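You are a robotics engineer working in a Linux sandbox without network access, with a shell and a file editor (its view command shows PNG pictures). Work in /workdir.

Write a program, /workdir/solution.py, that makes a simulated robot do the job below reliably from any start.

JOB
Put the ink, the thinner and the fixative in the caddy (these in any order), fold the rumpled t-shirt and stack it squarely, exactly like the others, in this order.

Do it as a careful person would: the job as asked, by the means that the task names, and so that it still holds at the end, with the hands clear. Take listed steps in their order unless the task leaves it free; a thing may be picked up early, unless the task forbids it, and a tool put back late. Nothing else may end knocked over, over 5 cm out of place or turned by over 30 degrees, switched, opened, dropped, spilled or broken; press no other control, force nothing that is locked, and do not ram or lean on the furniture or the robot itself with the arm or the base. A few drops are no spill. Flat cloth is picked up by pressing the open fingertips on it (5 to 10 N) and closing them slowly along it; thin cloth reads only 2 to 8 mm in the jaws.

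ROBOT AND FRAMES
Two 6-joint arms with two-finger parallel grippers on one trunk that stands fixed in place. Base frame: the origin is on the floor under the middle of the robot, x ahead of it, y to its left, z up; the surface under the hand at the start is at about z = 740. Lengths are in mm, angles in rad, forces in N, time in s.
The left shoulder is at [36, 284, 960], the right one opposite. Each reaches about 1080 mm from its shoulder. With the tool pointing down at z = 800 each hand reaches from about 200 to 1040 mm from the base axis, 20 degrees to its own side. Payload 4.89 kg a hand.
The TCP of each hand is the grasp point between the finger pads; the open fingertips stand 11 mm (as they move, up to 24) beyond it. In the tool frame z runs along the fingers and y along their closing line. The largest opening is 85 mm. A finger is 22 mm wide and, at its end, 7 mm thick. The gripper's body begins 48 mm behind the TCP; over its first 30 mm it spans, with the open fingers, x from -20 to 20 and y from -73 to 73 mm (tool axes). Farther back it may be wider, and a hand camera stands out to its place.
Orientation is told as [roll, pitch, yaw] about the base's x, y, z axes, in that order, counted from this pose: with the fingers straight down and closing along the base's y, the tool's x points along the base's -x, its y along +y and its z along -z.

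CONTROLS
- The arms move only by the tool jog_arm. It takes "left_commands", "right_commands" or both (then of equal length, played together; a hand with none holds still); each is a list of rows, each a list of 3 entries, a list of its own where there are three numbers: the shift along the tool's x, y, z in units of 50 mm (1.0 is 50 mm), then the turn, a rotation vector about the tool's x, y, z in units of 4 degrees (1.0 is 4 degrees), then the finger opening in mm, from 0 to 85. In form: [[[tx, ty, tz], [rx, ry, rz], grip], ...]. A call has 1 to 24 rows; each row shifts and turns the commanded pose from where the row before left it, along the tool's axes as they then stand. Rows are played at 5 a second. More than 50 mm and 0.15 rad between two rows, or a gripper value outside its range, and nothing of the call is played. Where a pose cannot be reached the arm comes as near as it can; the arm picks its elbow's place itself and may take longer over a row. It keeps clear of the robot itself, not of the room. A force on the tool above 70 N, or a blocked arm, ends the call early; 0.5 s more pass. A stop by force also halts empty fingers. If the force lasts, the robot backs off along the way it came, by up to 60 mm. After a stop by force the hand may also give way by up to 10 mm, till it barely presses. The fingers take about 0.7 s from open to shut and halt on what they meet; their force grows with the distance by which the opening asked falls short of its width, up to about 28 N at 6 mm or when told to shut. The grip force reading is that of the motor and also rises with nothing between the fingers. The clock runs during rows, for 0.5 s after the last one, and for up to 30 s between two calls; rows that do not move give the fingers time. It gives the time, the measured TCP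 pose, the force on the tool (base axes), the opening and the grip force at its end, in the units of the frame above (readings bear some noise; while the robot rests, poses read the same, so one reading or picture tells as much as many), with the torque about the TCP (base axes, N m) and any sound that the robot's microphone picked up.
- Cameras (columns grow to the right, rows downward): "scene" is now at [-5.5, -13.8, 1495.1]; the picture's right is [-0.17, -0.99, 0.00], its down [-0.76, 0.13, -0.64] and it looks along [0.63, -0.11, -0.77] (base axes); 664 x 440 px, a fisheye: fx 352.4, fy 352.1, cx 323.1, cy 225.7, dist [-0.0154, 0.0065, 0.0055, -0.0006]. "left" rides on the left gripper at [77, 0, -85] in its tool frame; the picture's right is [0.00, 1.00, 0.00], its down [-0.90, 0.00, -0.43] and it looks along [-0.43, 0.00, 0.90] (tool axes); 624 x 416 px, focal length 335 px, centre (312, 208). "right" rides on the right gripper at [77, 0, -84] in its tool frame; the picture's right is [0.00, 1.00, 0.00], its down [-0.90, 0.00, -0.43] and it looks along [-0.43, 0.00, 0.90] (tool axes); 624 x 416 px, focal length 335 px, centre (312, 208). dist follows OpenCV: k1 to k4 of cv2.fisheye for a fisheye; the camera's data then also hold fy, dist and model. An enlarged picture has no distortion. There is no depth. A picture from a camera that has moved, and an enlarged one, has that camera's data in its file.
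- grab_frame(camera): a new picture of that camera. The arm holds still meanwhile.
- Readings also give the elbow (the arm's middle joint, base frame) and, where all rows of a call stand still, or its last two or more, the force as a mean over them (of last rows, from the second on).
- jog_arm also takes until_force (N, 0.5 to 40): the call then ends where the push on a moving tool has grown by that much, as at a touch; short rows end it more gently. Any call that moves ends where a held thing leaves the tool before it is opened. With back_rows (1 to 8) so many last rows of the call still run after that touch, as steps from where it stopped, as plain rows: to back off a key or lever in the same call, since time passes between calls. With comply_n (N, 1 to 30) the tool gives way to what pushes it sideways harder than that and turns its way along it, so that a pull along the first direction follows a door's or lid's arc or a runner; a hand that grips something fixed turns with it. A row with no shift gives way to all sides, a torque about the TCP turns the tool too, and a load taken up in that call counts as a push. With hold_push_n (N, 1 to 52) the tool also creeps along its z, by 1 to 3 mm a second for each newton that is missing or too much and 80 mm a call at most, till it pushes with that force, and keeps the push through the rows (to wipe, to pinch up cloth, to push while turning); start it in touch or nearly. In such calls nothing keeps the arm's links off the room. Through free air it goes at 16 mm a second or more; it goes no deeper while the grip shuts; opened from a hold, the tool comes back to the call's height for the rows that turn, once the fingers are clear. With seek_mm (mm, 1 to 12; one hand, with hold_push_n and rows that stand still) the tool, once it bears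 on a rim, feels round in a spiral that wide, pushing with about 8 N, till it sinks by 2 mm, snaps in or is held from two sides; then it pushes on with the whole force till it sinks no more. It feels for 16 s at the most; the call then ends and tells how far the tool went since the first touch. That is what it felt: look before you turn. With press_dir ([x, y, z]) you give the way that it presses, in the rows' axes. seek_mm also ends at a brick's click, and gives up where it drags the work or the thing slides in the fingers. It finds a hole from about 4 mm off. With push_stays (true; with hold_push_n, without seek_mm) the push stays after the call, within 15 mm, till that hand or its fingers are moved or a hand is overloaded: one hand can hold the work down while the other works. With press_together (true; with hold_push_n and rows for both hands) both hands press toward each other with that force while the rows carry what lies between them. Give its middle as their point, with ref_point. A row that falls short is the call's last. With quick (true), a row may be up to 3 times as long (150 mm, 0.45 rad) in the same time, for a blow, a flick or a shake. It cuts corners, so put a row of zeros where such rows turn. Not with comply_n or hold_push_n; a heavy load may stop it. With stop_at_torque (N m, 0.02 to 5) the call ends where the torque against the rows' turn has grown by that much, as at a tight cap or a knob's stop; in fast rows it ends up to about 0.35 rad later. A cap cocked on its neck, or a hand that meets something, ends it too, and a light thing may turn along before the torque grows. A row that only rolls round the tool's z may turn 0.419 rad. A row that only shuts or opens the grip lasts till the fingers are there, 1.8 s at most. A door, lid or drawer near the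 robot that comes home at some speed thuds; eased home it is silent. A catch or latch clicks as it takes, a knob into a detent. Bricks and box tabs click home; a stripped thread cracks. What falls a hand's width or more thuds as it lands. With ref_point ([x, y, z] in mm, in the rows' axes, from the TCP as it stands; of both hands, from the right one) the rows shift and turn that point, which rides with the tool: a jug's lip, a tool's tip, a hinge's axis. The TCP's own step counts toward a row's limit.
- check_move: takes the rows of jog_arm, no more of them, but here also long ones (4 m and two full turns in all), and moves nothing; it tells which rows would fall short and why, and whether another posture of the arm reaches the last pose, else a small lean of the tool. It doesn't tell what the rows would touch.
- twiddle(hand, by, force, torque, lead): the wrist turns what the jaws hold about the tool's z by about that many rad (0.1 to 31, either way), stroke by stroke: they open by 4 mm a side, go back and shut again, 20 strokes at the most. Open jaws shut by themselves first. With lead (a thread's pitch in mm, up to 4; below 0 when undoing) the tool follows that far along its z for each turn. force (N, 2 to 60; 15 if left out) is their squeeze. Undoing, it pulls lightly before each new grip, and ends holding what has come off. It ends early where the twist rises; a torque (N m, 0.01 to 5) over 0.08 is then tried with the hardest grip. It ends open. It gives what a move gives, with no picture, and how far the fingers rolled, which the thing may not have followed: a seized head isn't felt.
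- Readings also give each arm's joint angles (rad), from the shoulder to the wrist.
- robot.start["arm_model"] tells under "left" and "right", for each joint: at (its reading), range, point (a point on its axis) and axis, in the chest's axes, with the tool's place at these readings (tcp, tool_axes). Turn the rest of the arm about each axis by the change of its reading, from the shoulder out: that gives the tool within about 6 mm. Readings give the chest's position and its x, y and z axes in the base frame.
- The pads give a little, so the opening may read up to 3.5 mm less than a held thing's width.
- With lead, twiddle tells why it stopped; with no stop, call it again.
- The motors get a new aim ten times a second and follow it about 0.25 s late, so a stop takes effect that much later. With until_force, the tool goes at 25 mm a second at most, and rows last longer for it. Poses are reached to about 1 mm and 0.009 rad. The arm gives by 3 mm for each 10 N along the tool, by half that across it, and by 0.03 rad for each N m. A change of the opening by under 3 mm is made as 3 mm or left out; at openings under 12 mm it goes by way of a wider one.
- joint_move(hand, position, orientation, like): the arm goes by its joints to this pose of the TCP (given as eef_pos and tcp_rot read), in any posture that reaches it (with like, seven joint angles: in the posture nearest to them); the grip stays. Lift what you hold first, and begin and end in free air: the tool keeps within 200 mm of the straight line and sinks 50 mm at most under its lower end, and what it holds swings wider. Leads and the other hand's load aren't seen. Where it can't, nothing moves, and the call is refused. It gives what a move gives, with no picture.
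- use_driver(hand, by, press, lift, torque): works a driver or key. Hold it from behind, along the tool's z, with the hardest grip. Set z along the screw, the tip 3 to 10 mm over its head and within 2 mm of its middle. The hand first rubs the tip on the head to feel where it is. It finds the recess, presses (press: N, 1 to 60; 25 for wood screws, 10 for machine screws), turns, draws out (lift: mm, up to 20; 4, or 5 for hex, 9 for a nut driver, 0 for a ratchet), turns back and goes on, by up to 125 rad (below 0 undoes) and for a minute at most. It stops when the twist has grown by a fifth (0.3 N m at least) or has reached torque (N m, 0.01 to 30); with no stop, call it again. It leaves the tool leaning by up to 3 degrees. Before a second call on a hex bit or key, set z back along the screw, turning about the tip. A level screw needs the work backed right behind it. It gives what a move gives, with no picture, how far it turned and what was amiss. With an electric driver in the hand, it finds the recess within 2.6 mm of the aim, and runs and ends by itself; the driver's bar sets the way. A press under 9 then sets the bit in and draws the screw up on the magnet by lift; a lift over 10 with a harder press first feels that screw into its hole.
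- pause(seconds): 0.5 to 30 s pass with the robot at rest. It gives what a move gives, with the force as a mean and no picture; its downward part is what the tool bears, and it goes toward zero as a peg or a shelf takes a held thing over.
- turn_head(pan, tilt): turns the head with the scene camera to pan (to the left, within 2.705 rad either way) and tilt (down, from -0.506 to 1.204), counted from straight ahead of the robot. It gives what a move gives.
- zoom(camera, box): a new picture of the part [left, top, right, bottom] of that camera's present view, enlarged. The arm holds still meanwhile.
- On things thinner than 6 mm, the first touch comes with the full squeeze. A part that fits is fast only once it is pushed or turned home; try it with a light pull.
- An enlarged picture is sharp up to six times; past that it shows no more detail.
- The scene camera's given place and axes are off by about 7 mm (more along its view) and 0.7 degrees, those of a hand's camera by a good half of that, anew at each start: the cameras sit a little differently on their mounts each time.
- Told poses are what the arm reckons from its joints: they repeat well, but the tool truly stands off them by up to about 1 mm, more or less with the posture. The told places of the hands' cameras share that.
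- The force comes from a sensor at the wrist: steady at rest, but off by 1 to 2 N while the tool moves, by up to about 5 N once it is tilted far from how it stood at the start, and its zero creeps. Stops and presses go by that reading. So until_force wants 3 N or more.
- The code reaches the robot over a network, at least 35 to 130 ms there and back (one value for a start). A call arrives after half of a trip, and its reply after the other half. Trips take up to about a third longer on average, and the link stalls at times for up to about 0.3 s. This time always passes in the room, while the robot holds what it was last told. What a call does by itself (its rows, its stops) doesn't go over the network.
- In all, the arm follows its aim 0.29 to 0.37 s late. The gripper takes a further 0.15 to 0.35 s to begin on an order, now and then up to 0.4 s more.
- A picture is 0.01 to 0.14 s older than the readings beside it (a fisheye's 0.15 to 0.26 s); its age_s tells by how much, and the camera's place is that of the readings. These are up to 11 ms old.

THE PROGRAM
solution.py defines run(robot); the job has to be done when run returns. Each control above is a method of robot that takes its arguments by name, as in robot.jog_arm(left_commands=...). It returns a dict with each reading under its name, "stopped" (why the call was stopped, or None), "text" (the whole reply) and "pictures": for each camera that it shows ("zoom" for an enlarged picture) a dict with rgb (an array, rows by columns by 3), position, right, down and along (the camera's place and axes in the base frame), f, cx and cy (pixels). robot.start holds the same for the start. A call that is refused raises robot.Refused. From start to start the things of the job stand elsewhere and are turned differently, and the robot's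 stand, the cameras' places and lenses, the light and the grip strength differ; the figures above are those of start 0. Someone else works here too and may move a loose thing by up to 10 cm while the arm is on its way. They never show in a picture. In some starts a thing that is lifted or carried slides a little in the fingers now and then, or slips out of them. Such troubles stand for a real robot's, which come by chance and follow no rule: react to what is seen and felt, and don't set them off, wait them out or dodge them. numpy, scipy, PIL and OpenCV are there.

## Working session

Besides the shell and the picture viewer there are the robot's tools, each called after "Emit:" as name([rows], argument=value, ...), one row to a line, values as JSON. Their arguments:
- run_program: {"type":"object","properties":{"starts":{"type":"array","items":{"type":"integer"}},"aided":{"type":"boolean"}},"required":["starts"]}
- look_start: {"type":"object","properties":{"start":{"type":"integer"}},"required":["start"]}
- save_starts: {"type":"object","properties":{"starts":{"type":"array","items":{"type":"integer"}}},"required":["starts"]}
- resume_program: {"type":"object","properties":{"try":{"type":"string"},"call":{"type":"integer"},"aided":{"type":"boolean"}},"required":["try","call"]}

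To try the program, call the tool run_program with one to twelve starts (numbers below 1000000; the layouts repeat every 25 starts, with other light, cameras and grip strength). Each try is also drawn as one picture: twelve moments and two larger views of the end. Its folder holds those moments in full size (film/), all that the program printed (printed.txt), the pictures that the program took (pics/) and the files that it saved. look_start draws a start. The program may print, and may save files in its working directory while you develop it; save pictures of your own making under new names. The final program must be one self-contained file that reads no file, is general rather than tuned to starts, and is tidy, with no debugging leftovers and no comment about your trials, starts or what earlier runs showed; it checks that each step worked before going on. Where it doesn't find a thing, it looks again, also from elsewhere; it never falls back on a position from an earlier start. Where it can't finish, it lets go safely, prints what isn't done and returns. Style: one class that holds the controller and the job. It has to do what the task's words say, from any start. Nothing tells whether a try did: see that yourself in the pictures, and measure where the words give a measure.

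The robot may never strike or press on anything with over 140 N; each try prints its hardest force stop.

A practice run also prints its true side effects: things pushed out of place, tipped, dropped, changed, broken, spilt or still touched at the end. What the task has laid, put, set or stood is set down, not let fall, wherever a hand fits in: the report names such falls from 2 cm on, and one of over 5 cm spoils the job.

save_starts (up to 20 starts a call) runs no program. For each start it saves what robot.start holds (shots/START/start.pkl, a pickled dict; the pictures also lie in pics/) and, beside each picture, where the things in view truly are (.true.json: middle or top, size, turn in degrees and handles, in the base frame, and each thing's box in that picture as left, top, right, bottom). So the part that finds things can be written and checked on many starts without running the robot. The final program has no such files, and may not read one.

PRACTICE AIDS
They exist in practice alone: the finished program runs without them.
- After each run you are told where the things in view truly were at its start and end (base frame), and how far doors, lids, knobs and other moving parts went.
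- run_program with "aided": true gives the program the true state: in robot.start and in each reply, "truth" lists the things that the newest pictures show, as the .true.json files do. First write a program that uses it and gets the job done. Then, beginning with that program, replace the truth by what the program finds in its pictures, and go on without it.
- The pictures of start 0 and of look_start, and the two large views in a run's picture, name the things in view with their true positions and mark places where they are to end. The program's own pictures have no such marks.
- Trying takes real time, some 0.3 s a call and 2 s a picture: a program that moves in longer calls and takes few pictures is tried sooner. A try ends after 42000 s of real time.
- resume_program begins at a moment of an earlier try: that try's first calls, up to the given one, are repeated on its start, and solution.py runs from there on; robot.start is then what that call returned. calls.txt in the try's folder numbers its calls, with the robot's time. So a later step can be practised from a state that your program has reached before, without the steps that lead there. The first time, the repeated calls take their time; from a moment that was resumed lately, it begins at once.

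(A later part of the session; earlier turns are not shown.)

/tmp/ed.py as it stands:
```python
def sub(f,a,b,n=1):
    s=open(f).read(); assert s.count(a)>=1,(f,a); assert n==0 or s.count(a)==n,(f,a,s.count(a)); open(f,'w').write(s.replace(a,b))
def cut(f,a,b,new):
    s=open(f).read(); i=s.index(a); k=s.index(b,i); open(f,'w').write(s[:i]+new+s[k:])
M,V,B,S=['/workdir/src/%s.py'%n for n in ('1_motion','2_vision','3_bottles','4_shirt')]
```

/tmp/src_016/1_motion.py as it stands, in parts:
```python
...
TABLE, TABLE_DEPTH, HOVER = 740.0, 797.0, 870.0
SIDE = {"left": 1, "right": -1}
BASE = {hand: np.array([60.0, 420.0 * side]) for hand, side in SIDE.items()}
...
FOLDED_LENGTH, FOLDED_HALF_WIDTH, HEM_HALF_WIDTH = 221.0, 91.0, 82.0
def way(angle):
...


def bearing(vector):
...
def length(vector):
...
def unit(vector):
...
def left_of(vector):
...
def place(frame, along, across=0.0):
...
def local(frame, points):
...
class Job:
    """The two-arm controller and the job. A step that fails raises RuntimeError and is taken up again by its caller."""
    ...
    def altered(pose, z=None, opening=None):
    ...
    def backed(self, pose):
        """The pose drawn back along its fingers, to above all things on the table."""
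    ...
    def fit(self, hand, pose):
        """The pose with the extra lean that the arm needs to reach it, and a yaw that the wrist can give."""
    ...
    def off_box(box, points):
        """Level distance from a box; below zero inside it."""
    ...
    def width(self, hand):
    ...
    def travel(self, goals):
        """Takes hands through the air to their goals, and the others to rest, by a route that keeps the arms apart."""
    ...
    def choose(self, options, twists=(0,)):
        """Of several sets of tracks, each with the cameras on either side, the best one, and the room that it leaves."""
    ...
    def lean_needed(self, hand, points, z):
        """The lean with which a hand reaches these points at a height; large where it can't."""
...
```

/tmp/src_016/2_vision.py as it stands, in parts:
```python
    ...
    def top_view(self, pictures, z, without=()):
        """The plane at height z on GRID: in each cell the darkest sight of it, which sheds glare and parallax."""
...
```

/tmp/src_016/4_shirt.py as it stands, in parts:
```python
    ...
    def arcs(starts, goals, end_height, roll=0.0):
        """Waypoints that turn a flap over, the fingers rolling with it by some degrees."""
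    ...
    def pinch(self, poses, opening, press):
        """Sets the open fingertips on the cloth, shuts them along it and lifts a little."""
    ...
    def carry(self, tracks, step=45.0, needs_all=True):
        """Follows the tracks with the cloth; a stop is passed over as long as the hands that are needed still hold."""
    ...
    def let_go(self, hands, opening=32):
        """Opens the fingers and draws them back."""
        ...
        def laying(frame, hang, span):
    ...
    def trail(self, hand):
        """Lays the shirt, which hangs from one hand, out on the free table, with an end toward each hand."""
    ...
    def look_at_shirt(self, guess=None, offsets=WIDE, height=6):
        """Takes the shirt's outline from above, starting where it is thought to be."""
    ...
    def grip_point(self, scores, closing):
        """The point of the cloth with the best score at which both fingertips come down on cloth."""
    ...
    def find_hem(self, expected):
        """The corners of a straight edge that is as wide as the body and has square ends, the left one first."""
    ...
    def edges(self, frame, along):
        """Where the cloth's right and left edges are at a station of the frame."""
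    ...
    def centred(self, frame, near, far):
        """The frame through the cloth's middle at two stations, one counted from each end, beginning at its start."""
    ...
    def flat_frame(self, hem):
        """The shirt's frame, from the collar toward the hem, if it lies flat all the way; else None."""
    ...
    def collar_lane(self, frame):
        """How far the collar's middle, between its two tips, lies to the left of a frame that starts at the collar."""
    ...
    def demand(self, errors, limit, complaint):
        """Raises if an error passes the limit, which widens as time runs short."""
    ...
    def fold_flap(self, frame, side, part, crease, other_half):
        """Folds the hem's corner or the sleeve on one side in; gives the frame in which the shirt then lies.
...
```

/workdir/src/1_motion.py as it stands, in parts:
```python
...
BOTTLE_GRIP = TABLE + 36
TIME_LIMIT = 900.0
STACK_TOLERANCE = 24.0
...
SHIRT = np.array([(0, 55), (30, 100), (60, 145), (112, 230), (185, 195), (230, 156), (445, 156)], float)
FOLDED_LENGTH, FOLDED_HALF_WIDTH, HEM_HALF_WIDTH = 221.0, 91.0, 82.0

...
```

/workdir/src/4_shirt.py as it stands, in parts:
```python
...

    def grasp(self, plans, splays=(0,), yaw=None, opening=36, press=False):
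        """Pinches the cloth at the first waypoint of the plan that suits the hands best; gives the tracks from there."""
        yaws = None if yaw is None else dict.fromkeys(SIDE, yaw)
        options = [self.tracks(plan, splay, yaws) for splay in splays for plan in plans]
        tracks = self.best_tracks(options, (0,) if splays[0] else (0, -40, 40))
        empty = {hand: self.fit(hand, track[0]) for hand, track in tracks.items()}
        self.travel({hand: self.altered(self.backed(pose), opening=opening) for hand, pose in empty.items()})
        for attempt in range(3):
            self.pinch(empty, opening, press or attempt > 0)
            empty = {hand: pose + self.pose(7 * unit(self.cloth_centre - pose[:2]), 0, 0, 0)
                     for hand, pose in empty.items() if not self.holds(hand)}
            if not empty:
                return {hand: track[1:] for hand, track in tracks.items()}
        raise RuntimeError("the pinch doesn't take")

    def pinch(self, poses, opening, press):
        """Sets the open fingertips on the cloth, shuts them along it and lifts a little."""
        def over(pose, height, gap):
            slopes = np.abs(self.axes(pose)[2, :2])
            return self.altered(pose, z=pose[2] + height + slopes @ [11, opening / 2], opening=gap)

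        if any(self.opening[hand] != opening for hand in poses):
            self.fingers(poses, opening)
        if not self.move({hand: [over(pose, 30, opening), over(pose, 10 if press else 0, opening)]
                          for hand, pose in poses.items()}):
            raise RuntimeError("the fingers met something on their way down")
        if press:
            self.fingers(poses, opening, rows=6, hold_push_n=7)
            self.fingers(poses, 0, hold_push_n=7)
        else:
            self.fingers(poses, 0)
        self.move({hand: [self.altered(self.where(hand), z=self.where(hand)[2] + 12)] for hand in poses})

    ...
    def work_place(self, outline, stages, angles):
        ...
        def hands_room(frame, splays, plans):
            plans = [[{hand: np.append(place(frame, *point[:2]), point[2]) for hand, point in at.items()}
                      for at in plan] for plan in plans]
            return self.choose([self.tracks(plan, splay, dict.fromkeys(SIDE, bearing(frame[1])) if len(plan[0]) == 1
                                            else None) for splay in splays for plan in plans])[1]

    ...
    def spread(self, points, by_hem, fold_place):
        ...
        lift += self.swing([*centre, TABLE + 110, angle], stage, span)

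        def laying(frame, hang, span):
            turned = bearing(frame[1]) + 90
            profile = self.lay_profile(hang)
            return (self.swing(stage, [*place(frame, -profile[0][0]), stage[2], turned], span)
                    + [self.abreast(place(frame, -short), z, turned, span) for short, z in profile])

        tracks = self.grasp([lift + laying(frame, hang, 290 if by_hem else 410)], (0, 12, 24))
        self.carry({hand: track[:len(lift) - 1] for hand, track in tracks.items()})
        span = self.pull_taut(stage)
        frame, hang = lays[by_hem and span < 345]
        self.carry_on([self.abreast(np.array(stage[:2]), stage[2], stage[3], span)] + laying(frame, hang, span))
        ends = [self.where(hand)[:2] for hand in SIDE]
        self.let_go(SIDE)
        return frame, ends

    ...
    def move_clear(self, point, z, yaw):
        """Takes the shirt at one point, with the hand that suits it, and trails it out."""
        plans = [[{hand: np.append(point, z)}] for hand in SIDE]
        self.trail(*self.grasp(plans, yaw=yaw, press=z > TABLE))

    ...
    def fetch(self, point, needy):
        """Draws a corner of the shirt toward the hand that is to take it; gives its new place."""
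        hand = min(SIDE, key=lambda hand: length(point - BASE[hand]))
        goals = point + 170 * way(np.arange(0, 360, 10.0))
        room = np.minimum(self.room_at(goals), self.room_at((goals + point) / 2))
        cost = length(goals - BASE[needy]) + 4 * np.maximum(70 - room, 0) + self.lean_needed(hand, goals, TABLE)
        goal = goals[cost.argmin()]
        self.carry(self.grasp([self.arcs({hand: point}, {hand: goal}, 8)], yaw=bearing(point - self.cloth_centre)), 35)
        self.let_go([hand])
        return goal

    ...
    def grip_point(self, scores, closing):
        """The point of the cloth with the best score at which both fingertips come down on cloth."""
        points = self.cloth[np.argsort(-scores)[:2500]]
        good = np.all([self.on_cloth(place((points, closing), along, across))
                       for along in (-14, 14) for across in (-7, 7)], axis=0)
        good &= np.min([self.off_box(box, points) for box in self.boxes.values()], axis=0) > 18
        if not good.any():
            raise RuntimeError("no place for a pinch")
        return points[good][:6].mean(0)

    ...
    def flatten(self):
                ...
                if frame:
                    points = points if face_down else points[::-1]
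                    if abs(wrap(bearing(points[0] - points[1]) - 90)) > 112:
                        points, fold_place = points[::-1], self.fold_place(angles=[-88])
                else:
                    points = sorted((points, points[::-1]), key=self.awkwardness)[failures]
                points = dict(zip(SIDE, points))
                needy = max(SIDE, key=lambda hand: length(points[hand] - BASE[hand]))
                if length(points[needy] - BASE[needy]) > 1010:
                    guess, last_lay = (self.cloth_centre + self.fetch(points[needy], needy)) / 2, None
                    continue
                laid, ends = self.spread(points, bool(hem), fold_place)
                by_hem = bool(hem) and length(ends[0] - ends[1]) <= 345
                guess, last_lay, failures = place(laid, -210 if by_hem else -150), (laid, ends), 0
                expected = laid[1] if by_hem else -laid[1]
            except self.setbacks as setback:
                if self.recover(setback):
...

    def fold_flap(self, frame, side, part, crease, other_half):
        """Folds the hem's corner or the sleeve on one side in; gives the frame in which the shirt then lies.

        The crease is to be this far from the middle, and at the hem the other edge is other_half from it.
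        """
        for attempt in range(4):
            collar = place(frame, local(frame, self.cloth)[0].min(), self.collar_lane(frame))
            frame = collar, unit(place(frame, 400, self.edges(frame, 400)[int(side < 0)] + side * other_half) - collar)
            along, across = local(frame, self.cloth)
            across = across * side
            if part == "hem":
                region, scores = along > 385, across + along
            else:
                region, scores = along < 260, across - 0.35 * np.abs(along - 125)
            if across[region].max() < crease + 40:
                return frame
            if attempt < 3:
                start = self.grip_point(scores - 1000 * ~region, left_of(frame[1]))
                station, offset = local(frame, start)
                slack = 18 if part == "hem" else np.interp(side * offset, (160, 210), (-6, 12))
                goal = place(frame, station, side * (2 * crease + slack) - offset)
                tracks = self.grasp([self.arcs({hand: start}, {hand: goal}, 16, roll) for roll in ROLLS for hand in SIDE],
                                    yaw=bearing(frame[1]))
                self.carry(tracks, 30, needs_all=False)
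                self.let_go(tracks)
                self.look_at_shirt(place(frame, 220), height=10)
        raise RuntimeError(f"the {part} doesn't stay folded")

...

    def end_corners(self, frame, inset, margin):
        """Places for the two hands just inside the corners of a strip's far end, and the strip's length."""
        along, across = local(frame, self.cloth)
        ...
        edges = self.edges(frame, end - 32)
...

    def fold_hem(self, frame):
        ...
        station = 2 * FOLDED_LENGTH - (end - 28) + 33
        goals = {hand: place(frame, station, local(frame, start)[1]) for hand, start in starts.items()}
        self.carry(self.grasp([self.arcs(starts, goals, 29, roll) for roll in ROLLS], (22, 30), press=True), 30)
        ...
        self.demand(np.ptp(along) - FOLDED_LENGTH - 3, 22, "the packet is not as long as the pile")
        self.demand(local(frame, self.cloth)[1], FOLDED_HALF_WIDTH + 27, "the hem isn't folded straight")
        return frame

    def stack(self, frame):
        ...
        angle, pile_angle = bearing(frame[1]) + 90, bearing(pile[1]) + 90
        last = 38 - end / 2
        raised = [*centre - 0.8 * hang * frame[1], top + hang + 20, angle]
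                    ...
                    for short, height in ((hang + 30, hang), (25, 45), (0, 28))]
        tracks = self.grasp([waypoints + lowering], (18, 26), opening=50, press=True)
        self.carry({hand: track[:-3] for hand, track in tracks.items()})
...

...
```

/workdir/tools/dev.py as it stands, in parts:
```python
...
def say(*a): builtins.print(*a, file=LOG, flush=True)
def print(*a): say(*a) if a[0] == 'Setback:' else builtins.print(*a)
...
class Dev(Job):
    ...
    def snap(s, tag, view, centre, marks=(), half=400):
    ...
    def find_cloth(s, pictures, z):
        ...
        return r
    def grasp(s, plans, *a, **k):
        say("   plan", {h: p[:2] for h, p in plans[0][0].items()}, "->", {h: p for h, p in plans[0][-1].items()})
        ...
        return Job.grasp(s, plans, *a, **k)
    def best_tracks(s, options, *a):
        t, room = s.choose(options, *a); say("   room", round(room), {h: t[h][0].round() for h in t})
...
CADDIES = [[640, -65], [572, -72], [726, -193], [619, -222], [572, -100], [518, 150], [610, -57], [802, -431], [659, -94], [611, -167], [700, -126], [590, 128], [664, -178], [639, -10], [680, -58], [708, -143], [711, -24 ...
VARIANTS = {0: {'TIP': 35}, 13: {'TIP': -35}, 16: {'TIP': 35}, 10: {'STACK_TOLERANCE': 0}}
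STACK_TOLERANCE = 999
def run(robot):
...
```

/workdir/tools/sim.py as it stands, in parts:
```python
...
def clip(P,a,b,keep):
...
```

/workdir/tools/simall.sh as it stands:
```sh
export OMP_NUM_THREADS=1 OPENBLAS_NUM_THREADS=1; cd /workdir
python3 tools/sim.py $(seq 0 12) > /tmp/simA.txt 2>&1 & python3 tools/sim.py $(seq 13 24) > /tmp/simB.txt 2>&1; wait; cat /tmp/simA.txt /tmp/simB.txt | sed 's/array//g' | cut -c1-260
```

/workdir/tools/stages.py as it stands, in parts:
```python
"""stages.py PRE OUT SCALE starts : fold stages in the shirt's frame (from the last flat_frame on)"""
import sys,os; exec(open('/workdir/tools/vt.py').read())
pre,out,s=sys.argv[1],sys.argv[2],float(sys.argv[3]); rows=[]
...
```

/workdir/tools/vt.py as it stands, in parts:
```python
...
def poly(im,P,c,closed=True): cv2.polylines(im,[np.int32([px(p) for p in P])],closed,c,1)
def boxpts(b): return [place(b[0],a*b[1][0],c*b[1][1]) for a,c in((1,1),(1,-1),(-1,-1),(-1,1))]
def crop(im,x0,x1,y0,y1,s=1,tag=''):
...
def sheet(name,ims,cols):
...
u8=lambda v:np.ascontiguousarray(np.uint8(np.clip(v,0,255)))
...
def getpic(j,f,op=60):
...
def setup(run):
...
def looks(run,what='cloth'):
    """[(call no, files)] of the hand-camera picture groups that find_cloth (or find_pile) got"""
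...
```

View /workdir/view/e14.png

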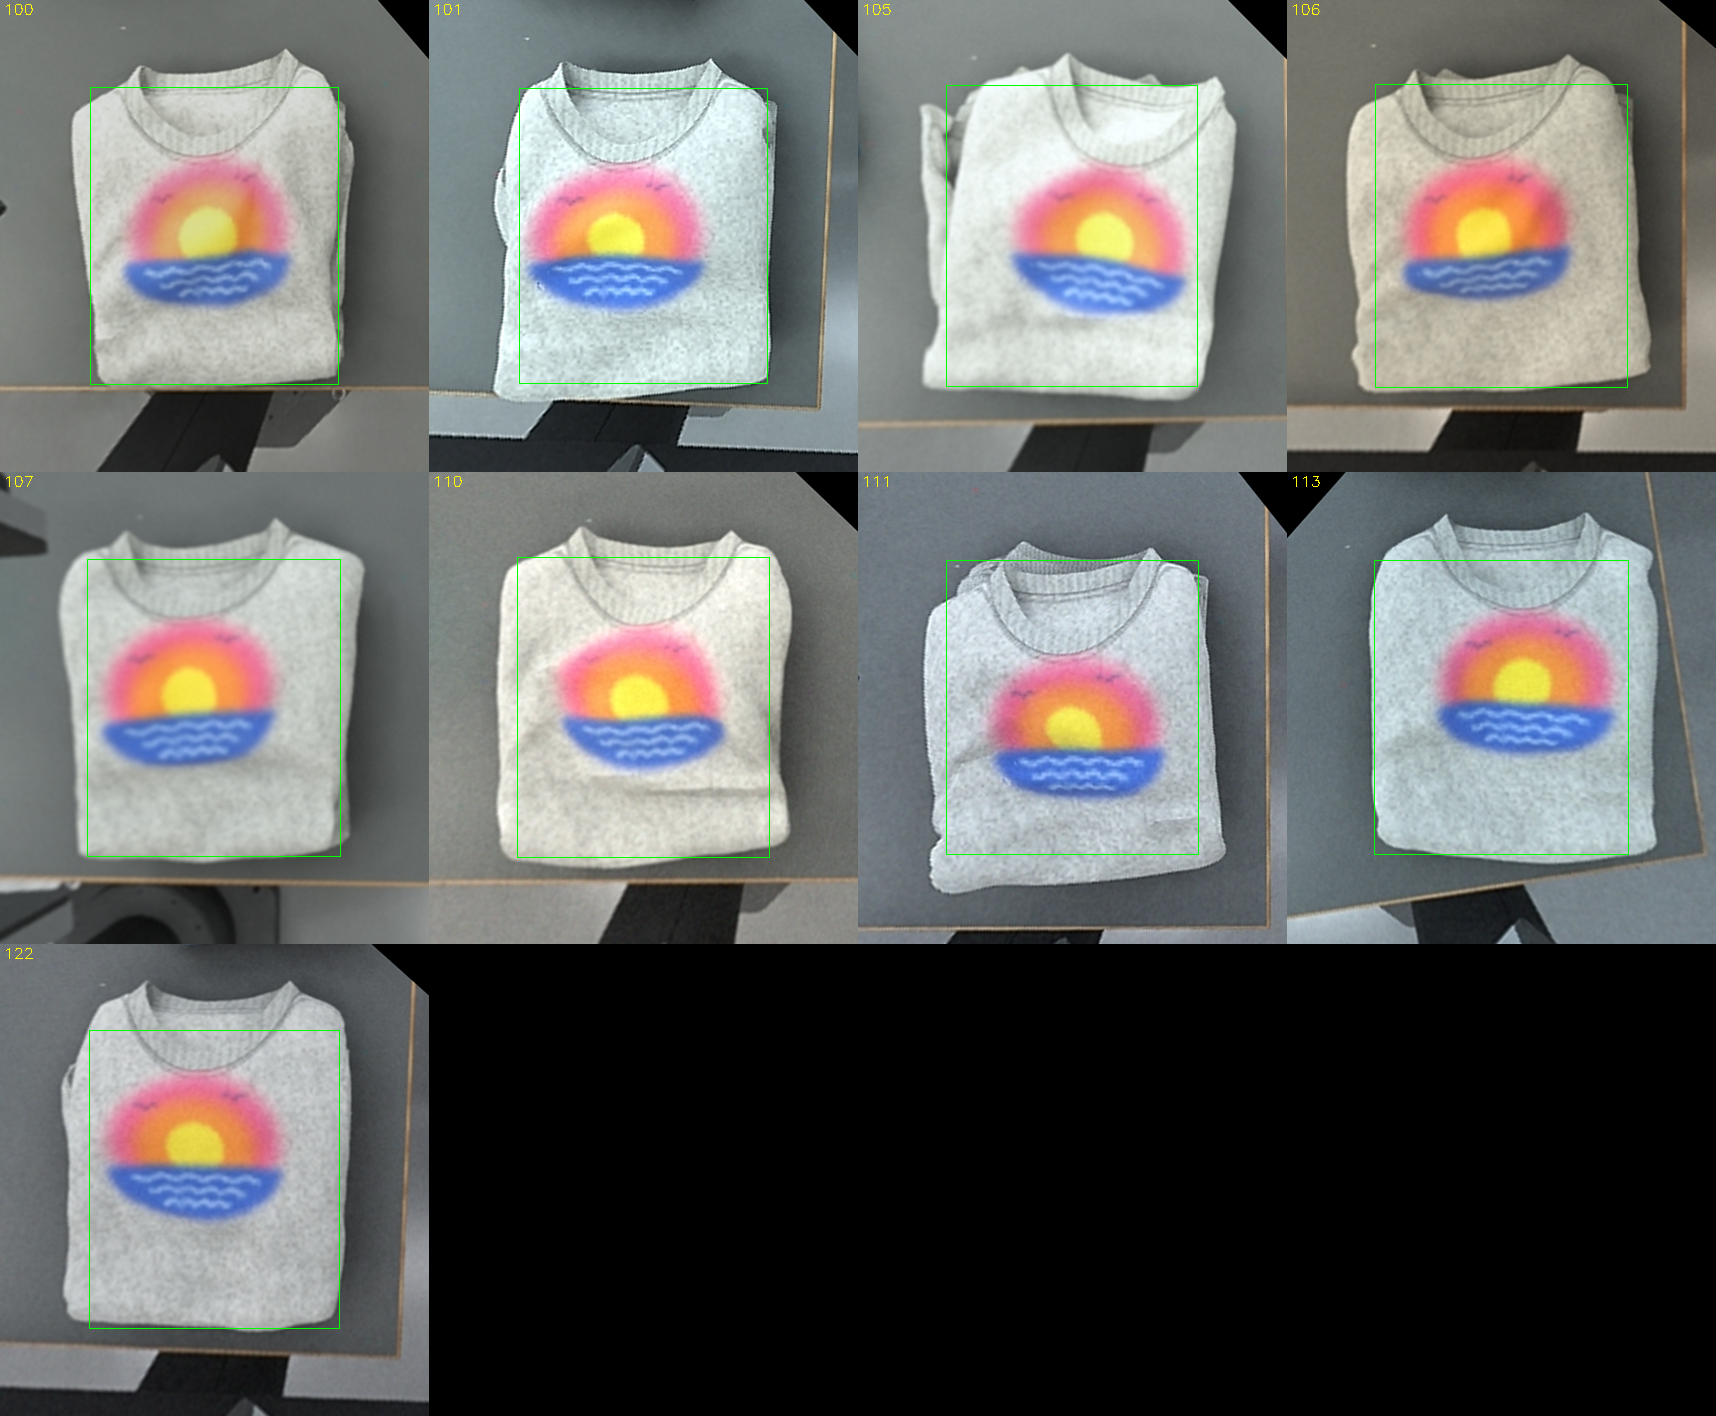

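```bash
cd /workdir; cat > /tmp/e1.py <<'E'
exec(open('/tmp/ed.py').read())
sub(M,"FOLDED_LENGTH, FOLDED_HALF_WIDTH, HEM_HALF_WIDTH = 221.0, 91.0, 82.0","FOLDED_LENGTH, FOLDED_HALF_WIDTH = 219.0, 89.0\nLONE_SHIFT, HEM_LEAN = 15.0, 4.0")
sub(M,"TIME_LIMIT = 900.0","TIME_LIMIT = 800.0")
cut(S,"    def grasp(self","    def pinch(self",'''    def options(self, plans, splays=(0,), yaw=None):
        yaws = None if yaw is None else dict.fromkeys(SIDE, yaw)
        return [self.tracks(plan, splay, yaws) for splay in splays for plan in plans]

    def grasp(self, options, twists=(0, -40, 40, 90), opening=36, press=False, least_width=0.6):
        """Pinches the cloth at the start of the tracks that suit the hands best; gives the tracks from there."""
        tracks = self.best_tracks(options, twists)
        empty = {hand: self.fit(hand, track[0]) for hand, track in tracks.items()}
        self.travel({hand: self.altered(self.backed(pose), opening=opening) for hand, pose in empty.items()})
        for attempt in range(3):
            self.pinch(empty, opening, press or attempt > 0)
            empty = {hand: pose + self.pose(7 * unit(self.cloth_centre - pose[:2]), 0, 0, 0)
                     for hand, pose in empty.items() if self.width(hand) < least_width / (1 + attempt)}
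            if not empty:
                return {hand: track[1:] for hand, track in tracks.items()}
        raise RuntimeError("the pinch doesn't take")

''')
sub(S,"if self.width(hand) < least_width / (1 + attempt)}","if self.width(hand) <= max(least_width - attempt, 0.6)}")
sub(S,"""            return self.choose([self.tracks(plan, splay, dict.fromkeys(SIDE, bearing(frame[1])) if len(plan[0]) == 1
                                            else None) for splay in splays for plan in plans])[1]""",
"""            return self.choose(self.options(plans, splays, bearing(frame[1]) if len(plans[0][0]) == 1 else None))[1]""")
sub(S,"self.grasp([lift + laying(frame, hang, 290 if by_hem else 410)], (0, 12, 24))","self.grasp(self.options([lift + laying(frame, hang, 290 if by_hem else 410)], (0, 12, 24)), (0, -40, 40))")
sub(S,"self.trail(*self.grasp(plans, yaw=yaw, press=z > TABLE))","self.trail(*self.grasp(self.options(plans, yaw=yaw), press=z > TABLE))")
sub(S,"""        self.carry(self.grasp([self.arcs({hand: point}, {hand: goal}, 8)], yaw=bearing(point - self.cloth_centre)), 35)
""","""        options = self.options([self.arcs({hand: point}, {hand: goal}, 8)], yaw=bearing(point - self.cloth_centre))
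        self.carry(self.grasp(options), 35)
""")
sub(S,"if length(points[needy] - BASE[needy]) > 1010:","if length(points[needy] - BASE[needy]) > (1070 if frame else 1010):")
cut(S,"    def fold_flap(self","    def end_corners",'''    def flaps(self, frame, side, crease):
        """Where to pinch the sleeve and the hem's corner, as far as they lie beyond a crease, and where to lay them."""
        along, across = local(frame, self.cloth)
        across = across * side
        starts, goals = [], []
        for part, scores, slack in ((along < 260, across - 0.35 * np.abs(along - 125), 24),
                                    (along > 330, across + along, 16)):
            if (across[part] > crease + 36).any():
                starts.append(self.grip_point(scores - 1000 * ~part, left_of(frame[1])))
                station, offset = local(frame, starts[-1])
                goals.append(place(frame, station, side * (2 * crease + slack) - offset))
        return starts, goals

    def fold_side(self, frame, side, crease, other_half):
        """Folds one side in, with both hands if they can; gives the frame in which the shirt then lies.

        The crease is to be this far from the middle, and at the hem the other edge is other_half from it.
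        """
        def options(pairings, starts, goals):
            return self.options([self.arcs(dict(zip(hands, starts)), dict(zip(hands, goals)), 16, roll)
                                 for roll in ROLLS for hands in pairings], yaw=bearing(frame[1]))

        for attempt in range(5):
            collar = place(frame, local(frame, self.cloth)[0].min(), self.collar_lane(frame))
            frame = collar, unit(place(frame, 400, self.edges(frame, 400)[int(side < 0)] + side * other_half) - collar)
            starts, goals = self.flaps(frame, side, crease)
            if not starts:
                return frame
            if attempt == 4:
                break
            both = options([hands for hands in itertools.permutations(SIDE) if len(starts) == 2
                            and self.lean_needed(hands[1], starts[1], TABLE) < HEM_LEAN], starts, goals)
            if both and self.choose(both, (0, -20, 20))[1] > 6:
                tracks = self.grasp(both, (0, -20, 20))
            else:
                goal = goals[0] - LONE_SHIFT * (len(starts) - 1) * frame[1]
                tracks = self.grasp(options([[hand] for hand in SIDE], starts, [goal]))
            self.carry(tracks, 30, needs_all=False)
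            self.let_go(tracks)
            self.look_at_shirt(place(frame, 220), height=10)
        raise RuntimeError("a side doesn't stay folded")

    def fold_sides(self, frame):
        """Folds the flat shirt to a strip; gives the strip's frame."""
        first = -1 if length(place(frame, 220, -150)) < length(place(frame, 220, 150)) else 1
        frame = self.fold_side(frame, first, FOLDED_HALF_WIDTH, np.ptp(self.edges(frame, 400)) / 2)
        excess = first * self.edges(frame, 120)[int(first > 0)] - FOLDED_HALF_WIDTH
        frame = self.fold_side(frame, -first, FOLDED_HALF_WIDTH - np.clip(0.4 * excess, -6, 6), FOLDED_HALF_WIDTH)
        frame = self.centred(frame, 90, 50)
        widths = np.array([np.ptp(self.edges(frame, station)) for station in (90, 150, 220)])
        self.demand(widths - 2 * FOLDED_HALF_WIDTH - 6, 24, "the strip is not as wide as the pile")
        self.demand(local(frame, self.cloth)[1], FOLDED_HALF_WIDTH + 32, "the sides aren't folded straight")
        lane = self.collar_lane(frame)
        self.demand(lane, 22, "the collar is off the middle")
        return place(frame, 0, lane / 2), frame[1]

''')
cut(S,"        goals = {hand: place(frame, station, local(frame, start)[1])","        self.let_go(SIDE)\n        self.look_at_shirt(place(frame, 115)",'''        lanes = local(frame, np.array([starts[hand] for hand in SIDE]))[1]
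        half_span = min(np.ptp(lanes) / 2, FOLDED_HALF_WIDTH - 20)
        goals = {hand: place(frame, station, lanes.mean() + side * half_span) for hand, side in SIDE.items()}
        options = self.options([self.arcs(starts, goals, 29, roll) for roll in ROLLS], (22, 30))
        self.carry(self.grasp(options, (0,), press=True), 30)
''')
sub(S,"self.demand(local(frame, self.cloth)[1], FOLDED_HALF_WIDTH + 27,","self.demand(local(frame, self.cloth)[1], FOLDED_HALF_WIDTH + 29,")
sub(S,"last = 38 - end / 2","last = 42 - end / 2")
sub(S,"self.grasp([waypoints + lowering], (18, 26), opening=50, press=True)","self.grasp(self.options([waypoints + lowering], (18, 26)), (0,), 50, press=True, least_width=3.5)")
E
python3 /tmp/e1.py; grep -n "HEM_HALF" src/*.py tools/*.py; cat tools/vt.py; grep -n "plan\|room\|SETBACK\|flat_frame\|measure_caddy" runs/016_start173/log.txt | tail -22 | cut -c1-220
```

```text
"""offline harness: builds Job from src and feeds it stored pictures"""
import sys,glob,json,time,numpy as np,cv2
sys.path.insert(0,'/workdir/tools'); from cam import load,loadpic
np.set_printoptions(suppress=True,precision=1,linewidth=200)
exec(''.join(open(f).read() for f in sorted(glob.glob('/workdir/src/[0-9]*.py'))))
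class R:
    class Refused(Exception): pass
    def __init__(s,start): s.start=start; s.next=None
    def grab_frame(s,camera): return {'pictures':{camera:s.next or s.start['pictures'][camera]}}
def truth(i):
    T=json.load(open(f'/workdir/shots/{i}/pics/000_scene.true.json'))['things']; d={}
    for o in sorted([o for o in T if 'centre' in o],key=lambda o:o['centre'][2]): d[o['name']]=o
    return d
def px(p): return (int((p[1]-GRID[0,0,1])/CELL),int((p[0]-GRID[0,0,0])/CELL))
def poly(im,P,c,closed=True): cv2.polylines(im,[np.int32([px(p) for p in P])],closed,c,1)
def boxpts(b): return [place(b[0],a*b[1][0],c*b[1][1]) for a,c in((1,1),(1,-1),(-1,-1),(-1,1))]
def crop(im,x0,x1,y0,y1,s=1,tag=''):
    a,b=px((x0,y0)),px((x1,y1)); im=cv2.copyMakeBorder(im,200,200,200,200,0); im=np.ascontiguousarray(im[a[1]+200:b[1]+200,a[0]+200:b[0]+200][::-1,::-1])
    im=cv2.resize(im,None,fx=s,fy=s,interpolation=cv2.INTER_AREA if s<1 else cv2.INTER_LINEAR); cv2.putText(im,str(tag),(3,12),0,.45,(255,255,0)); return im
def sheet(name,ims,cols):
    h=max(i.shape[0] for i in ims); w=max(i.shape[1] for i in ims); ims=[cv2.copyMakeBorder(i,0,h-i.shape[0],0,w-i.shape[1],0) for i in ims]
    while len(ims)%cols: ims.append(np.zeros_like(ims[0]))
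    cv2.imwrite(f'/workdir/view/{name}.png',np.vstack([np.hstack(ims[i:i+cols]) for i in range(0,len(ims),cols)])[:,:,::-1])
u8=lambda v:np.ascontiguousarray(np.uint8(np.clip(v,0,255)))
import re
def runpics(run,pat):
    """(call no, file) of the pictures whose log line matches"""
    L=[l for l in open(f'/workdir/runs/{run}/log.txt') if ' PIC ' in l]; F=[f for f in sorted(glob.glob(f'/workdir/runs/{run}/pics/*.png')) if '/000_' not in f]
    return [(int(l.split()[0]),f) for l,f in zip(L,F) if re.search(pat,l)]
def getpic(j,f,op=60):
    cam=f.split('_')[-1][:-4]; j.robot.next=loadpic(f); j.opening[cam]=op; j.where=lambda h:REST[h]
    return j.picture(cam)
def setup(run):
    st=int(run.split('start')[1]); j=Job(R(load(st%25))); p=[getpic(j,runpics(run,'overview')[0][1])]; pile=j.find_pile(p,TABLE+35)
    j.boxes['pile']=pile[0],pile[1]+8,TABLE+45; j.find_table(p); j.boxes.update(j.find_caddy(p)); j.table0=j.table
    L=looks(run,'pile')
    if L:
        P=[getpic(j,f) for f in L[0][1]]; j.pile=pile=j.find_pile(P,777); j.boxes['pile']=pile[0],pile[1]+8,TABLE+45; j.find_table(P)
    C=runpics(run,'measure_caddy')[-2:]; c=C and j.find_caddy([getpic(j,f) for n,f in C])
    if c: j.boxes.update(c)
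    return j,truth(st%25)
def looks(run,what='cloth'):
    """[(call no, files)] of the hand-camera picture groups that find_cloth (or find_pile) got"""
    F=[f for f in sorted(glob.glob(f'/workdir/runs/{run}/pics/*.png')) if '/000_' not in f]; k=0; cur=[]; out=[]; n=0
    for l in open(f'/workdir/runs/{run}/log.txt'):
        if ' PIC ' in l:
            if 'survey' in l: cur.append(F[k]); n=int(l.split()[0])
            else: cur=[]
            k+=1
        elif l.startswith('   '):
            if l.startswith('   '+what+' ') and cur: out.append((n,cur))
            cur=[]
    return out
192:   plan {'left': array([985. , 107.7])} -> {'left': array([837.8,  22.7, 748. ,   0. ,   0. ])}
193:   room 59 {'left': array([985., 108., 740.,   0.,   0.,   6.,   0.])}
211:   plan {'left': array([680. , 234.3]), 'right': array([ 646.7, -203.3])} -> {'left': array([942., 205., 747.]), 'right': array([ 942., -205.,  747.])}
212:   room 12 {'left': array([680., 234., 740.,   0.,   0., -94.,   0.]), 'right': array([ 647., -203.,  740.,    0.,    0.,   86.,    0.])}
233:   flat_frame None
236:   plan {'left': array([658.3, 152.3]), 'right': array([ 655.3, -145.7])} -> {'left': array([954.7, 124.5, 747. ]), 'right': array([ 904.3, -161.1,  747. ])}
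237:   room 42 {'left': array([658., 152., 740.,   0.,   0., -91.,   0.]), 'right': array([ 655., -146.,  740.,    0.,    0.,  -91.,    0.])}
258:   flat_frame (([536. ,  24.8]), ([ 1. , -0.1]))
260:   plan {'left': array([ 943. , -168.7])} -> {'left': array([958. , -61.1, 763. ,  -4.8, -34.7])}
261:   room 46 {'right': array([ 943., -169.,  740.,   -0.,   -0.,   -8.,    0.])}
278:   plan {'left': array([ 650. , -196.7])} -> {'left': array([683.9,  26.7, 763. ,  -5.3, -34.6])}
279:   room 1 {'right': array([ 650., -197.,  740.,   -0.,   -0.,   31.,    0.])}
280:!!! SETBACK no room for the hands ['fold_and_stack', 'fold_sides', 'fold_flap', 'grasp', 'grasp', 'best_tracks']
281:Setback: no room for the hands
296:   flat_frame None
297:   plan {'left': array([991.7, 110. ])} -> {'left': array([844.4,  25. , 748. ,   0. ,   0. ])}
298:   room 58 {'left': array([992., 110., 740.,   0.,   0.,   6.,   0.])}
316:   plan {'left': array([690.3, 244.7]), 'right': array([ 648. , -198.3])} -> {'left': array([942., 205., 747.]), 'right': array([ 942., -205.,  747.])}
317:   room 17 {'left': array([690., 245., 740.,   0.,   0., -95.,   0.]), 'right': array([ 648., -198.,  740.,    0.,    0.,  -95.,    0.])}
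338:   flat_frame None
341:   plan {'left': array([655., 152.]), 'right': array([ 654. , -144.3])} -> {'left': array([954.7, 124.5, 747. ]), 'right': array([ 904.3, -161.1,  747. ])}
342:   room 42 {'left': array([655., 152., 740.,   0.,   0., -90.,   0.]), 'right': array([ 654., -144.,  740.,    0.,    0.,  -90.,    0.])}
```

```bash
cd /workdir; cat > /tmp/t173.py <<'E'
exec(open('/workdir/tools/vt.py').read())
import itertools
def replay(run,k,side_fn=None):
    j,T=setup(run); L=looks(run); return j,L
j,L=replay('016_start173',0); print([n for n,_ in L], j.boxes)
ims=[]
for n,F in L:
    P=[getpic(j,f) for f in F]; j.find_cloth(P,746)
    hem=j.find_hem(None); fr=hem and j.flat_frame(hem)
    if fr is None: continue
    print(n,fr,j.print_area)
    for side in(-1,1):
        st,go=j.flaps(fr,side,89); print(side,st,go,[j.off_box(j.boxes['bottles'],p).round() for p in st],[j.lean_needed(h,st[1],TABLE) for h in SIDE])
        for pr,tw in((list(itertools.permutations(SIDE)),(0,-20,20)),([['left'],['right']],(0,-40,40,90))):
            t,room=j.choose(j.options([j.arcs(dict(zip(h,st)),dict(zip(h,go)),16,r) for r in ROLLS for h in pr],yaw=bearing(fr[1])),tw)
            print('   ',round(room),{h:t[h][0].round() for h in t})
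    im=u8(j.top_view(P,746)[0]); [poly(im,boxpts(b),(0,255,0)) for b in j.boxes.values()]; ims.append(crop(im,300,1150,-450,450,1.5,n))
sheet('a',ims,2)
E
python3 /tmp/t173.py
```

```text
[64, 77, 94, 110, 123, 132, 145, 161, 177, 190, 199, 212, 228] {'pile': ((array([ 420., -148.]), array([ 0.7, -0.7])), array([114.1,  95.7]), 785.0), 'caddy': ((array([ 616.1, -312.9]), array([0.4, 0.9])), array([81., 39.]), 780.0), 'bottles': ((array([ 616.1, -312.9]), array([0.4, 0.9])), array([74., 22.]), 820.0)}
110 (array([529.7,   6.1]), array([ 1. , -0.1])) 0.0
-1 [array([ 621.3, -195.7]), array([ 943. , -159.7])] [array([632.6,  -6. ]), array([948.2, -71.7])] [np.float64(41.0), np.float64(293.0)] [np.float64(51.21241981622188), np.float64(2.5464327535648565)]
    -3 {'left': array([ 621., -196.,  740.,    0.,    0.,  -23.,    0.]), 'right': array([ 943., -160.,  740.,    0.,    0.,   -3.,    0.])}
    8 {'left': array([ 621., -196.,  740.,   -0.,   -0.,  -43.,    0.])}
1 [array([671.3, 237.7]), array([980.3, 117. ])] [array([655. , -38.9]), array([975.6,  36.5])] [np.float64(476.0), np.float64(486.0)] [np.float64(12.997416868790356), np.float64(70.913298688596)]
    -6 {'left': array([671., 238., 740.,   0.,   0.,  -3.,   0.]), 'right': array([980., 117., 740.,   0.,   0.,  17.,   0.])}
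    49 {'left': array([671., 238., 740.,   0.,   0.,  -3.,   0.])}
177 (array([536. ,  24.8]), array([ 1. , -0.1])) 0.0
-1 [array([ 617.3, -197.3]), array([ 943. , -168.7])] [array([642.3,  22.3]), array([954.1, -70.7])] [np.float64(40.0), np.float64(290.0)] [np.float64(61.75999719450759), np.float64(2.2364940611754363)]
    2 {'left': array([ 617., -197.,  740.,    0.,    0.,  -26.,    0.]), 'right': array([ 943., -169.,  740.,    0.,    0.,   -6.,    0.])}
    11 {'left': array([ 617., -197.,  740.,   -0.,   -0.,  -46.,    0.])}
1 [array([678.3, 246.3]), array([985. , 115.7])] [array([647.8, -22.3]), array([975.1,  28.3])] [np.float64(485.0), np.float64(488.0)] [np.float64(14.147679343989733), np.float64(78.05968000358455)]
    27 {'left': array([678., 246., 740.,   0.,   0.,  -6.,   0.]), 'right': array([985., 116., 740.,   0.,   0., 244.,   0.])}
    49 {'left': array([678., 246., 740.,   0.,   0.,  -6.,   0.])}
```

```bash
cd /workdir; cat > /tmp/e2.py <<'E'
exec(open('/tmp/ed.py').read())
sub(S,"        points = self.cloth[np.argsort(-scores)[:2500]]\n","""        crowded = np.maximum(55 - self.off_box(self.boxes["bottles"], self.cloth), 0)
        points = self.cloth[np.argsort(1.5 * crowded - scores)[:2500]]
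""")
D='/workdir/tools/dev.py'
cut(D,"    def grasp(s, plans","    def best_tracks",'''    def grasp(s, options, *a, **k):
        o = options[0]; say("   plan", {h: t[0][:2] for h, t in o.items()}, "->", {h: t[-1][:3] for h, t in o.items()})
        s.snap("grip", s.view, s.cloth_centre, [([t[0][:2]], (255, 0, 0)) for t in o.values()] + [([t[-1][:2]], (0, 0, 255)) for t in o.values()], 320)
        return Job.grasp(s, options, *a, **k)
    far_hem = None
    def flaps(s, frame, side, crease):
        starts, goals = Job.flaps(s, frame, side, crease); s.far_hem = None
        if len(starts) == 2 and s.lean_needed("right", starts[1], TABLE) > 4 and s.lean_needed("left", starts[1], TABLE) < 30 and side > 0:
            if HEM_MODE == "inside":
                along, across = local(frame, s.cloth); end = along.max() - 60
                starts[1] = s.grip_point(side * across - 0.5 * np.abs(along - end) - 1000 * (along < 330), left_of(frame[1]))
                station, offset = local(frame, starts[1]); goals[1] = place(frame, station, side * (2 * crease + 16) - offset)
            if HEM_MODE == "axial": s.far_hem = starts[1]
        return starts, goals
    def rated(s, hand, track, turn, twist):
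        if s.far_hem is not None and length(track[0][:2] - s.far_hem) < 0.01 and s.lean_needed(hand, track[0][:2], TABLE) > 4:
            lateral = way(track[0][5] + 90); lateral *= np.sign(lateral @ (track[0][:2] - BASE[hand])); track = np.array(track)
            for lean in range(0, 60, 2):
                trial = s.pose(track[0], track[0][2], 0, 0, lean * lateral)
                if length(s.fit(hand, trial)[3:5] - trial[3:5]) < 1: break
            track[:, 3:5] = np.maximum(length(track[:, 3:5]), lean)[:, None] * lateral
            return max((Job.rated(s, hand, track, turn + q, twist) for q in (90, -90)), key=lambda r: min(r["room"], 30) - r["cost"])
        return Job.rated(s, hand, track, turn, twist)
''')
cut(D,"VARIANTS = ","STACK_TOLERANCE = 999",'''HEM_MODE = None
AX, INS = {'HEM_MODE': 'axial', 'HEM_LEAN': 45}, {'HEM_MODE': 'inside', 'HEM_LEAN': 45}
VARIANTS = {1: AX, 9: AX, 14: AX, 3: INS, 10: INS, 22: INS, 4: {'LONE_SHIFT': 30}, 12: {'LONE_SHIFT': 30}}
''')
E
python3 /tmp/e2.py; python3 /tmp/t173.py | tail -7; bash tools/simall.sh
```

```text
177 (array([536. ,  24.8]), array([ 1. , -0.1])) 0.0
-1 [array([ 623.3, -181.3]), array([ 943. , -168.7])] [array([644.5,   5.4]), array([954.1, -70.7])] [np.float64(55.0), np.float64(290.0)] [np.float64(61.75999719450759), np.float64(2.2364940611754363)]
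    5 {'left': array([ 623., -181.,  740.,    0.,    0.,  -26.,    0.]), 'right': array([ 943., -169.,  740.,    0.,    0.,   -6.,    0.])}
    18 {'left': array([ 623., -181.,  740.,   -0.,   -0.,  -46.,    0.])}
1 [array([678.3, 246.3]), array([985. , 115.7])] [array([647.8, -22.3]), array([975.1,  28.3])] [np.float64(485.0), np.float64(488.0)] [np.float64(14.147679343989733), np.float64(78.05968000358455)]
    27 {'left': array([678., 246., 740.,   0.,   0.,  -6.,   0.]), 'right': array([985., 116., 740.,   0.,   0., 244.,   0.])}
    49 {'left': array([678., 246., 740.,   0.,   0.,  -6.,   0.])}
0 done ones 1 calls 119 pics 36 clock 254.6 held 62 gap 62 lean 22 cpu 13 lay1 (([789., 309.]), -20) lay2 (([767., 226.]), -15) bot [-1.0, 48.0, -51.0] [-71.8  -0.3]
1 done ones 1 calls 119 pics 36 clock 255.6 held 61 gap 74 lean 22 cpu 13 lay1 (([816., 280.]), -20) lay2 (([767., 212.]), -15) bot [-51.0, -1.0, 49.0] [-71.9   0.4]
2 done ones 2 calls 131 pics 39 clock 276.2 held 64 gap 78 lean 34 cpu 16 lay1 (([998., 112.]), 0) lay2 (([1023.,  106.]), -20) bot [51.0, -49.0, 1.0] [-71.6   0.6]
   plan heap room 15 unwound [0, 6] 
3 done ones 1 calls 119 pics 36 clock 249.0 held 62 gap 32 lean 22 cpu 14 lay1 (([733., 155.]), -30) lay2 (([753.,  80.]), -30) bot [-1.0, -51.0, 49.0] [-71.3  -0.3]
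4 done ones 1 calls 119 pics 36 clock 254.0 held 62 gap 43 lean 22 cpu 13 lay1 (([802., 239.]), -20) lay2 (([742., 175.]), -20) bot [49.0, -1.0, -51.0] [-71.8  -0.2]
5 done ones 2 calls 122 pics 36 clock 267.6 held 63 gap 40 lean 24 cpu 15 lay1 (([718., 436.]), 0) lay2 (([776., 373.]), -10) bot [1.0, 51.0, -49.0] [-70.8  -0.1]
6 done ones 1 calls 119 pics 36 clock 255.8 held 61 gap 41 lean 22 cpu 13 lay1 (([788., 308.]), -10) lay2 (([753., 239.]), -15) bot [-51.0, -1.0, 49.0] [-71.6  -0. ]
7 done ones 1 calls 129 pics 39 clock 263.2 held 66 gap 77 lean 22 cpu 14 lay1 (([789., -41.]), -30) lay2 (([837.,  10.]), -30) bot [-1.0, 49.0, -51.0] [-71.2  -1.2]
8 done ones 1 calls 119 pics 36 clock 250.0 held 61 gap 75 lean 22 cpu 13 lay1 (([774., 279.]), -20) lay2 (([781., 197.]), -15) bot [-51.0, -1.0, 49.0] [-71.9  -0.1]
9 done ones 1 calls 119 pics 36 clock 251.0 held 62 gap 66 lean 22 cpu 14 lay1 (([760., 210.]), -20) lay2 (([770., 114.]), -25) bot [-1.0, 49.0, -51.0] [-71.9  -0. ]
10 done ones 1 calls 119 pics 36 clock 254.2 held 61 gap 50 lean 22 cpu 13 lay1 (([746., 265.]), -20) lay2 (([767., 240.]), -15) bot [48.0, -51.0, -2.0] [-71.4  -0.3]
11 done ones 2 calls 121 pics 36 clock 266.4 held 63 gap 40 lean 24 cpu 14 lay1 (([802., 406.]), -10) lay2 (([789., 359.]), -10) bot [-50.0, 50.0, 0.0] [-72.    0.6]
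12 done ones 1 calls 119 pics 36 clock 247.0 held 62 gap 67 lean 22 cpu 13 lay1 (([774., 197.]), -30) lay2 (([742., 149.]), -20) bot [49.0, -51.0, -1.0] [-72.7  -0.1]
13 done ones 1 calls 119 pics 36 clock 263.2 held 62 gap 61 lean 22 cpu 13 lay1 (([788., 363.]), -10) lay2 (([784., 273.]), -20) bot [1.0, -49.0, 51.0] [-70.9   0.3]
14 done ones 1 calls 119 pics 36 clock 261.8 held 62 gap 40 lean 22 cpu 13 lay1 (([760., 336.]), -10) lay2 (([767., 253.]), -15) bot [1.0, 51.0, -48.0] [-71.6  -0.2]
15 done ones 1 calls 119 pics 36 clock 255.0 held 61 gap 73 lean 22 cpu 13 lay1 (([746., 251.]), -20) lay2 (([767., 211.]), -15) bot [-51.0, 49.0, -1.0] [-71.7  -0.3]
16 done ones 1 calls 119 pics 36 clock 247.4 held 63 gap 63 lean 22 cpu 13 lay1 (([719., 113.]), -30) lay2 (([753.,  66.]), -30) bot [49.0, -51.0, -1.0] [-70.9   0.2]
17 done ones 1 calls 119 pics 36 clock 258.8 held 62 gap 76 lean 22 cpu 13 lay1 (([774., 280.]), -20) lay2 (([781., 197.]), -15) bot [-51.0, -1.0, 49.0] [-71.6   0.2]
18 done ones 1 calls 119 pics 36 clock 261.2 held 61 gap 38 lean 22 cpu 14 lay1 (([787., 322.]), -10) lay2 (([812., 252.]), -25) bot [-5.0, -55.0, 45.0] [-71.1  -0.4]
19 done ones 1 calls 119 pics 36 clock 247.4 held 62 gap 58 lean 22 cpu 13 lay1 (([690., 141.]), -30) lay2 (([739.,  80.]), -30) bot [49.0, -1.0, -51.0] [-70.9   0.2]
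20 done ones 1 calls 119 pics 36 clock 245.8 held 62 gap 36 lean 22 cpu 13 lay1 (([760., 139.]), -30) lay2 (([823.,  52.]), -30) bot [49.0, -1.0, -51.0] [-70.6  -0.7]
21 done ones 2 calls 130 pics 39 clock 269.0 held 64 gap 77 lean 33 cpu 14 lay1 (([970.,   0.]), 0) lay2 (([1019.,   29.]), -15) bot [49.0, -1.0, -51.0] [-70.2   0. ]
22 done ones 1 calls 119 pics 36 clock 251.6 held 61 gap 41 lean 22 cpu 13 lay1 (([788., 265.]), -20) lay2 (([753., 240.]), -15) bot [49.0, -51.0, -1.0] [-71.6   0. ]
23 done ones 2 calls 130 pics 39 clock 265.4 held 64 gap 78 lean 25 cpu 14 lay1 (([942.,  -0.]), 0) lay2 (([971.,   9.]), -10) bot [-1.0, -52.0, 49.0] [-70.2   0.6]
24 done ones 1 calls 119 pics 36 clock 247.2 held 61 gap 55 lean 22 cpu 13 lay1 (([774., 211.]), -20) lay2 (([742., 128.]), -25) bot [49.0, -51.0, -1.0] [-71.5  -0.3]
```

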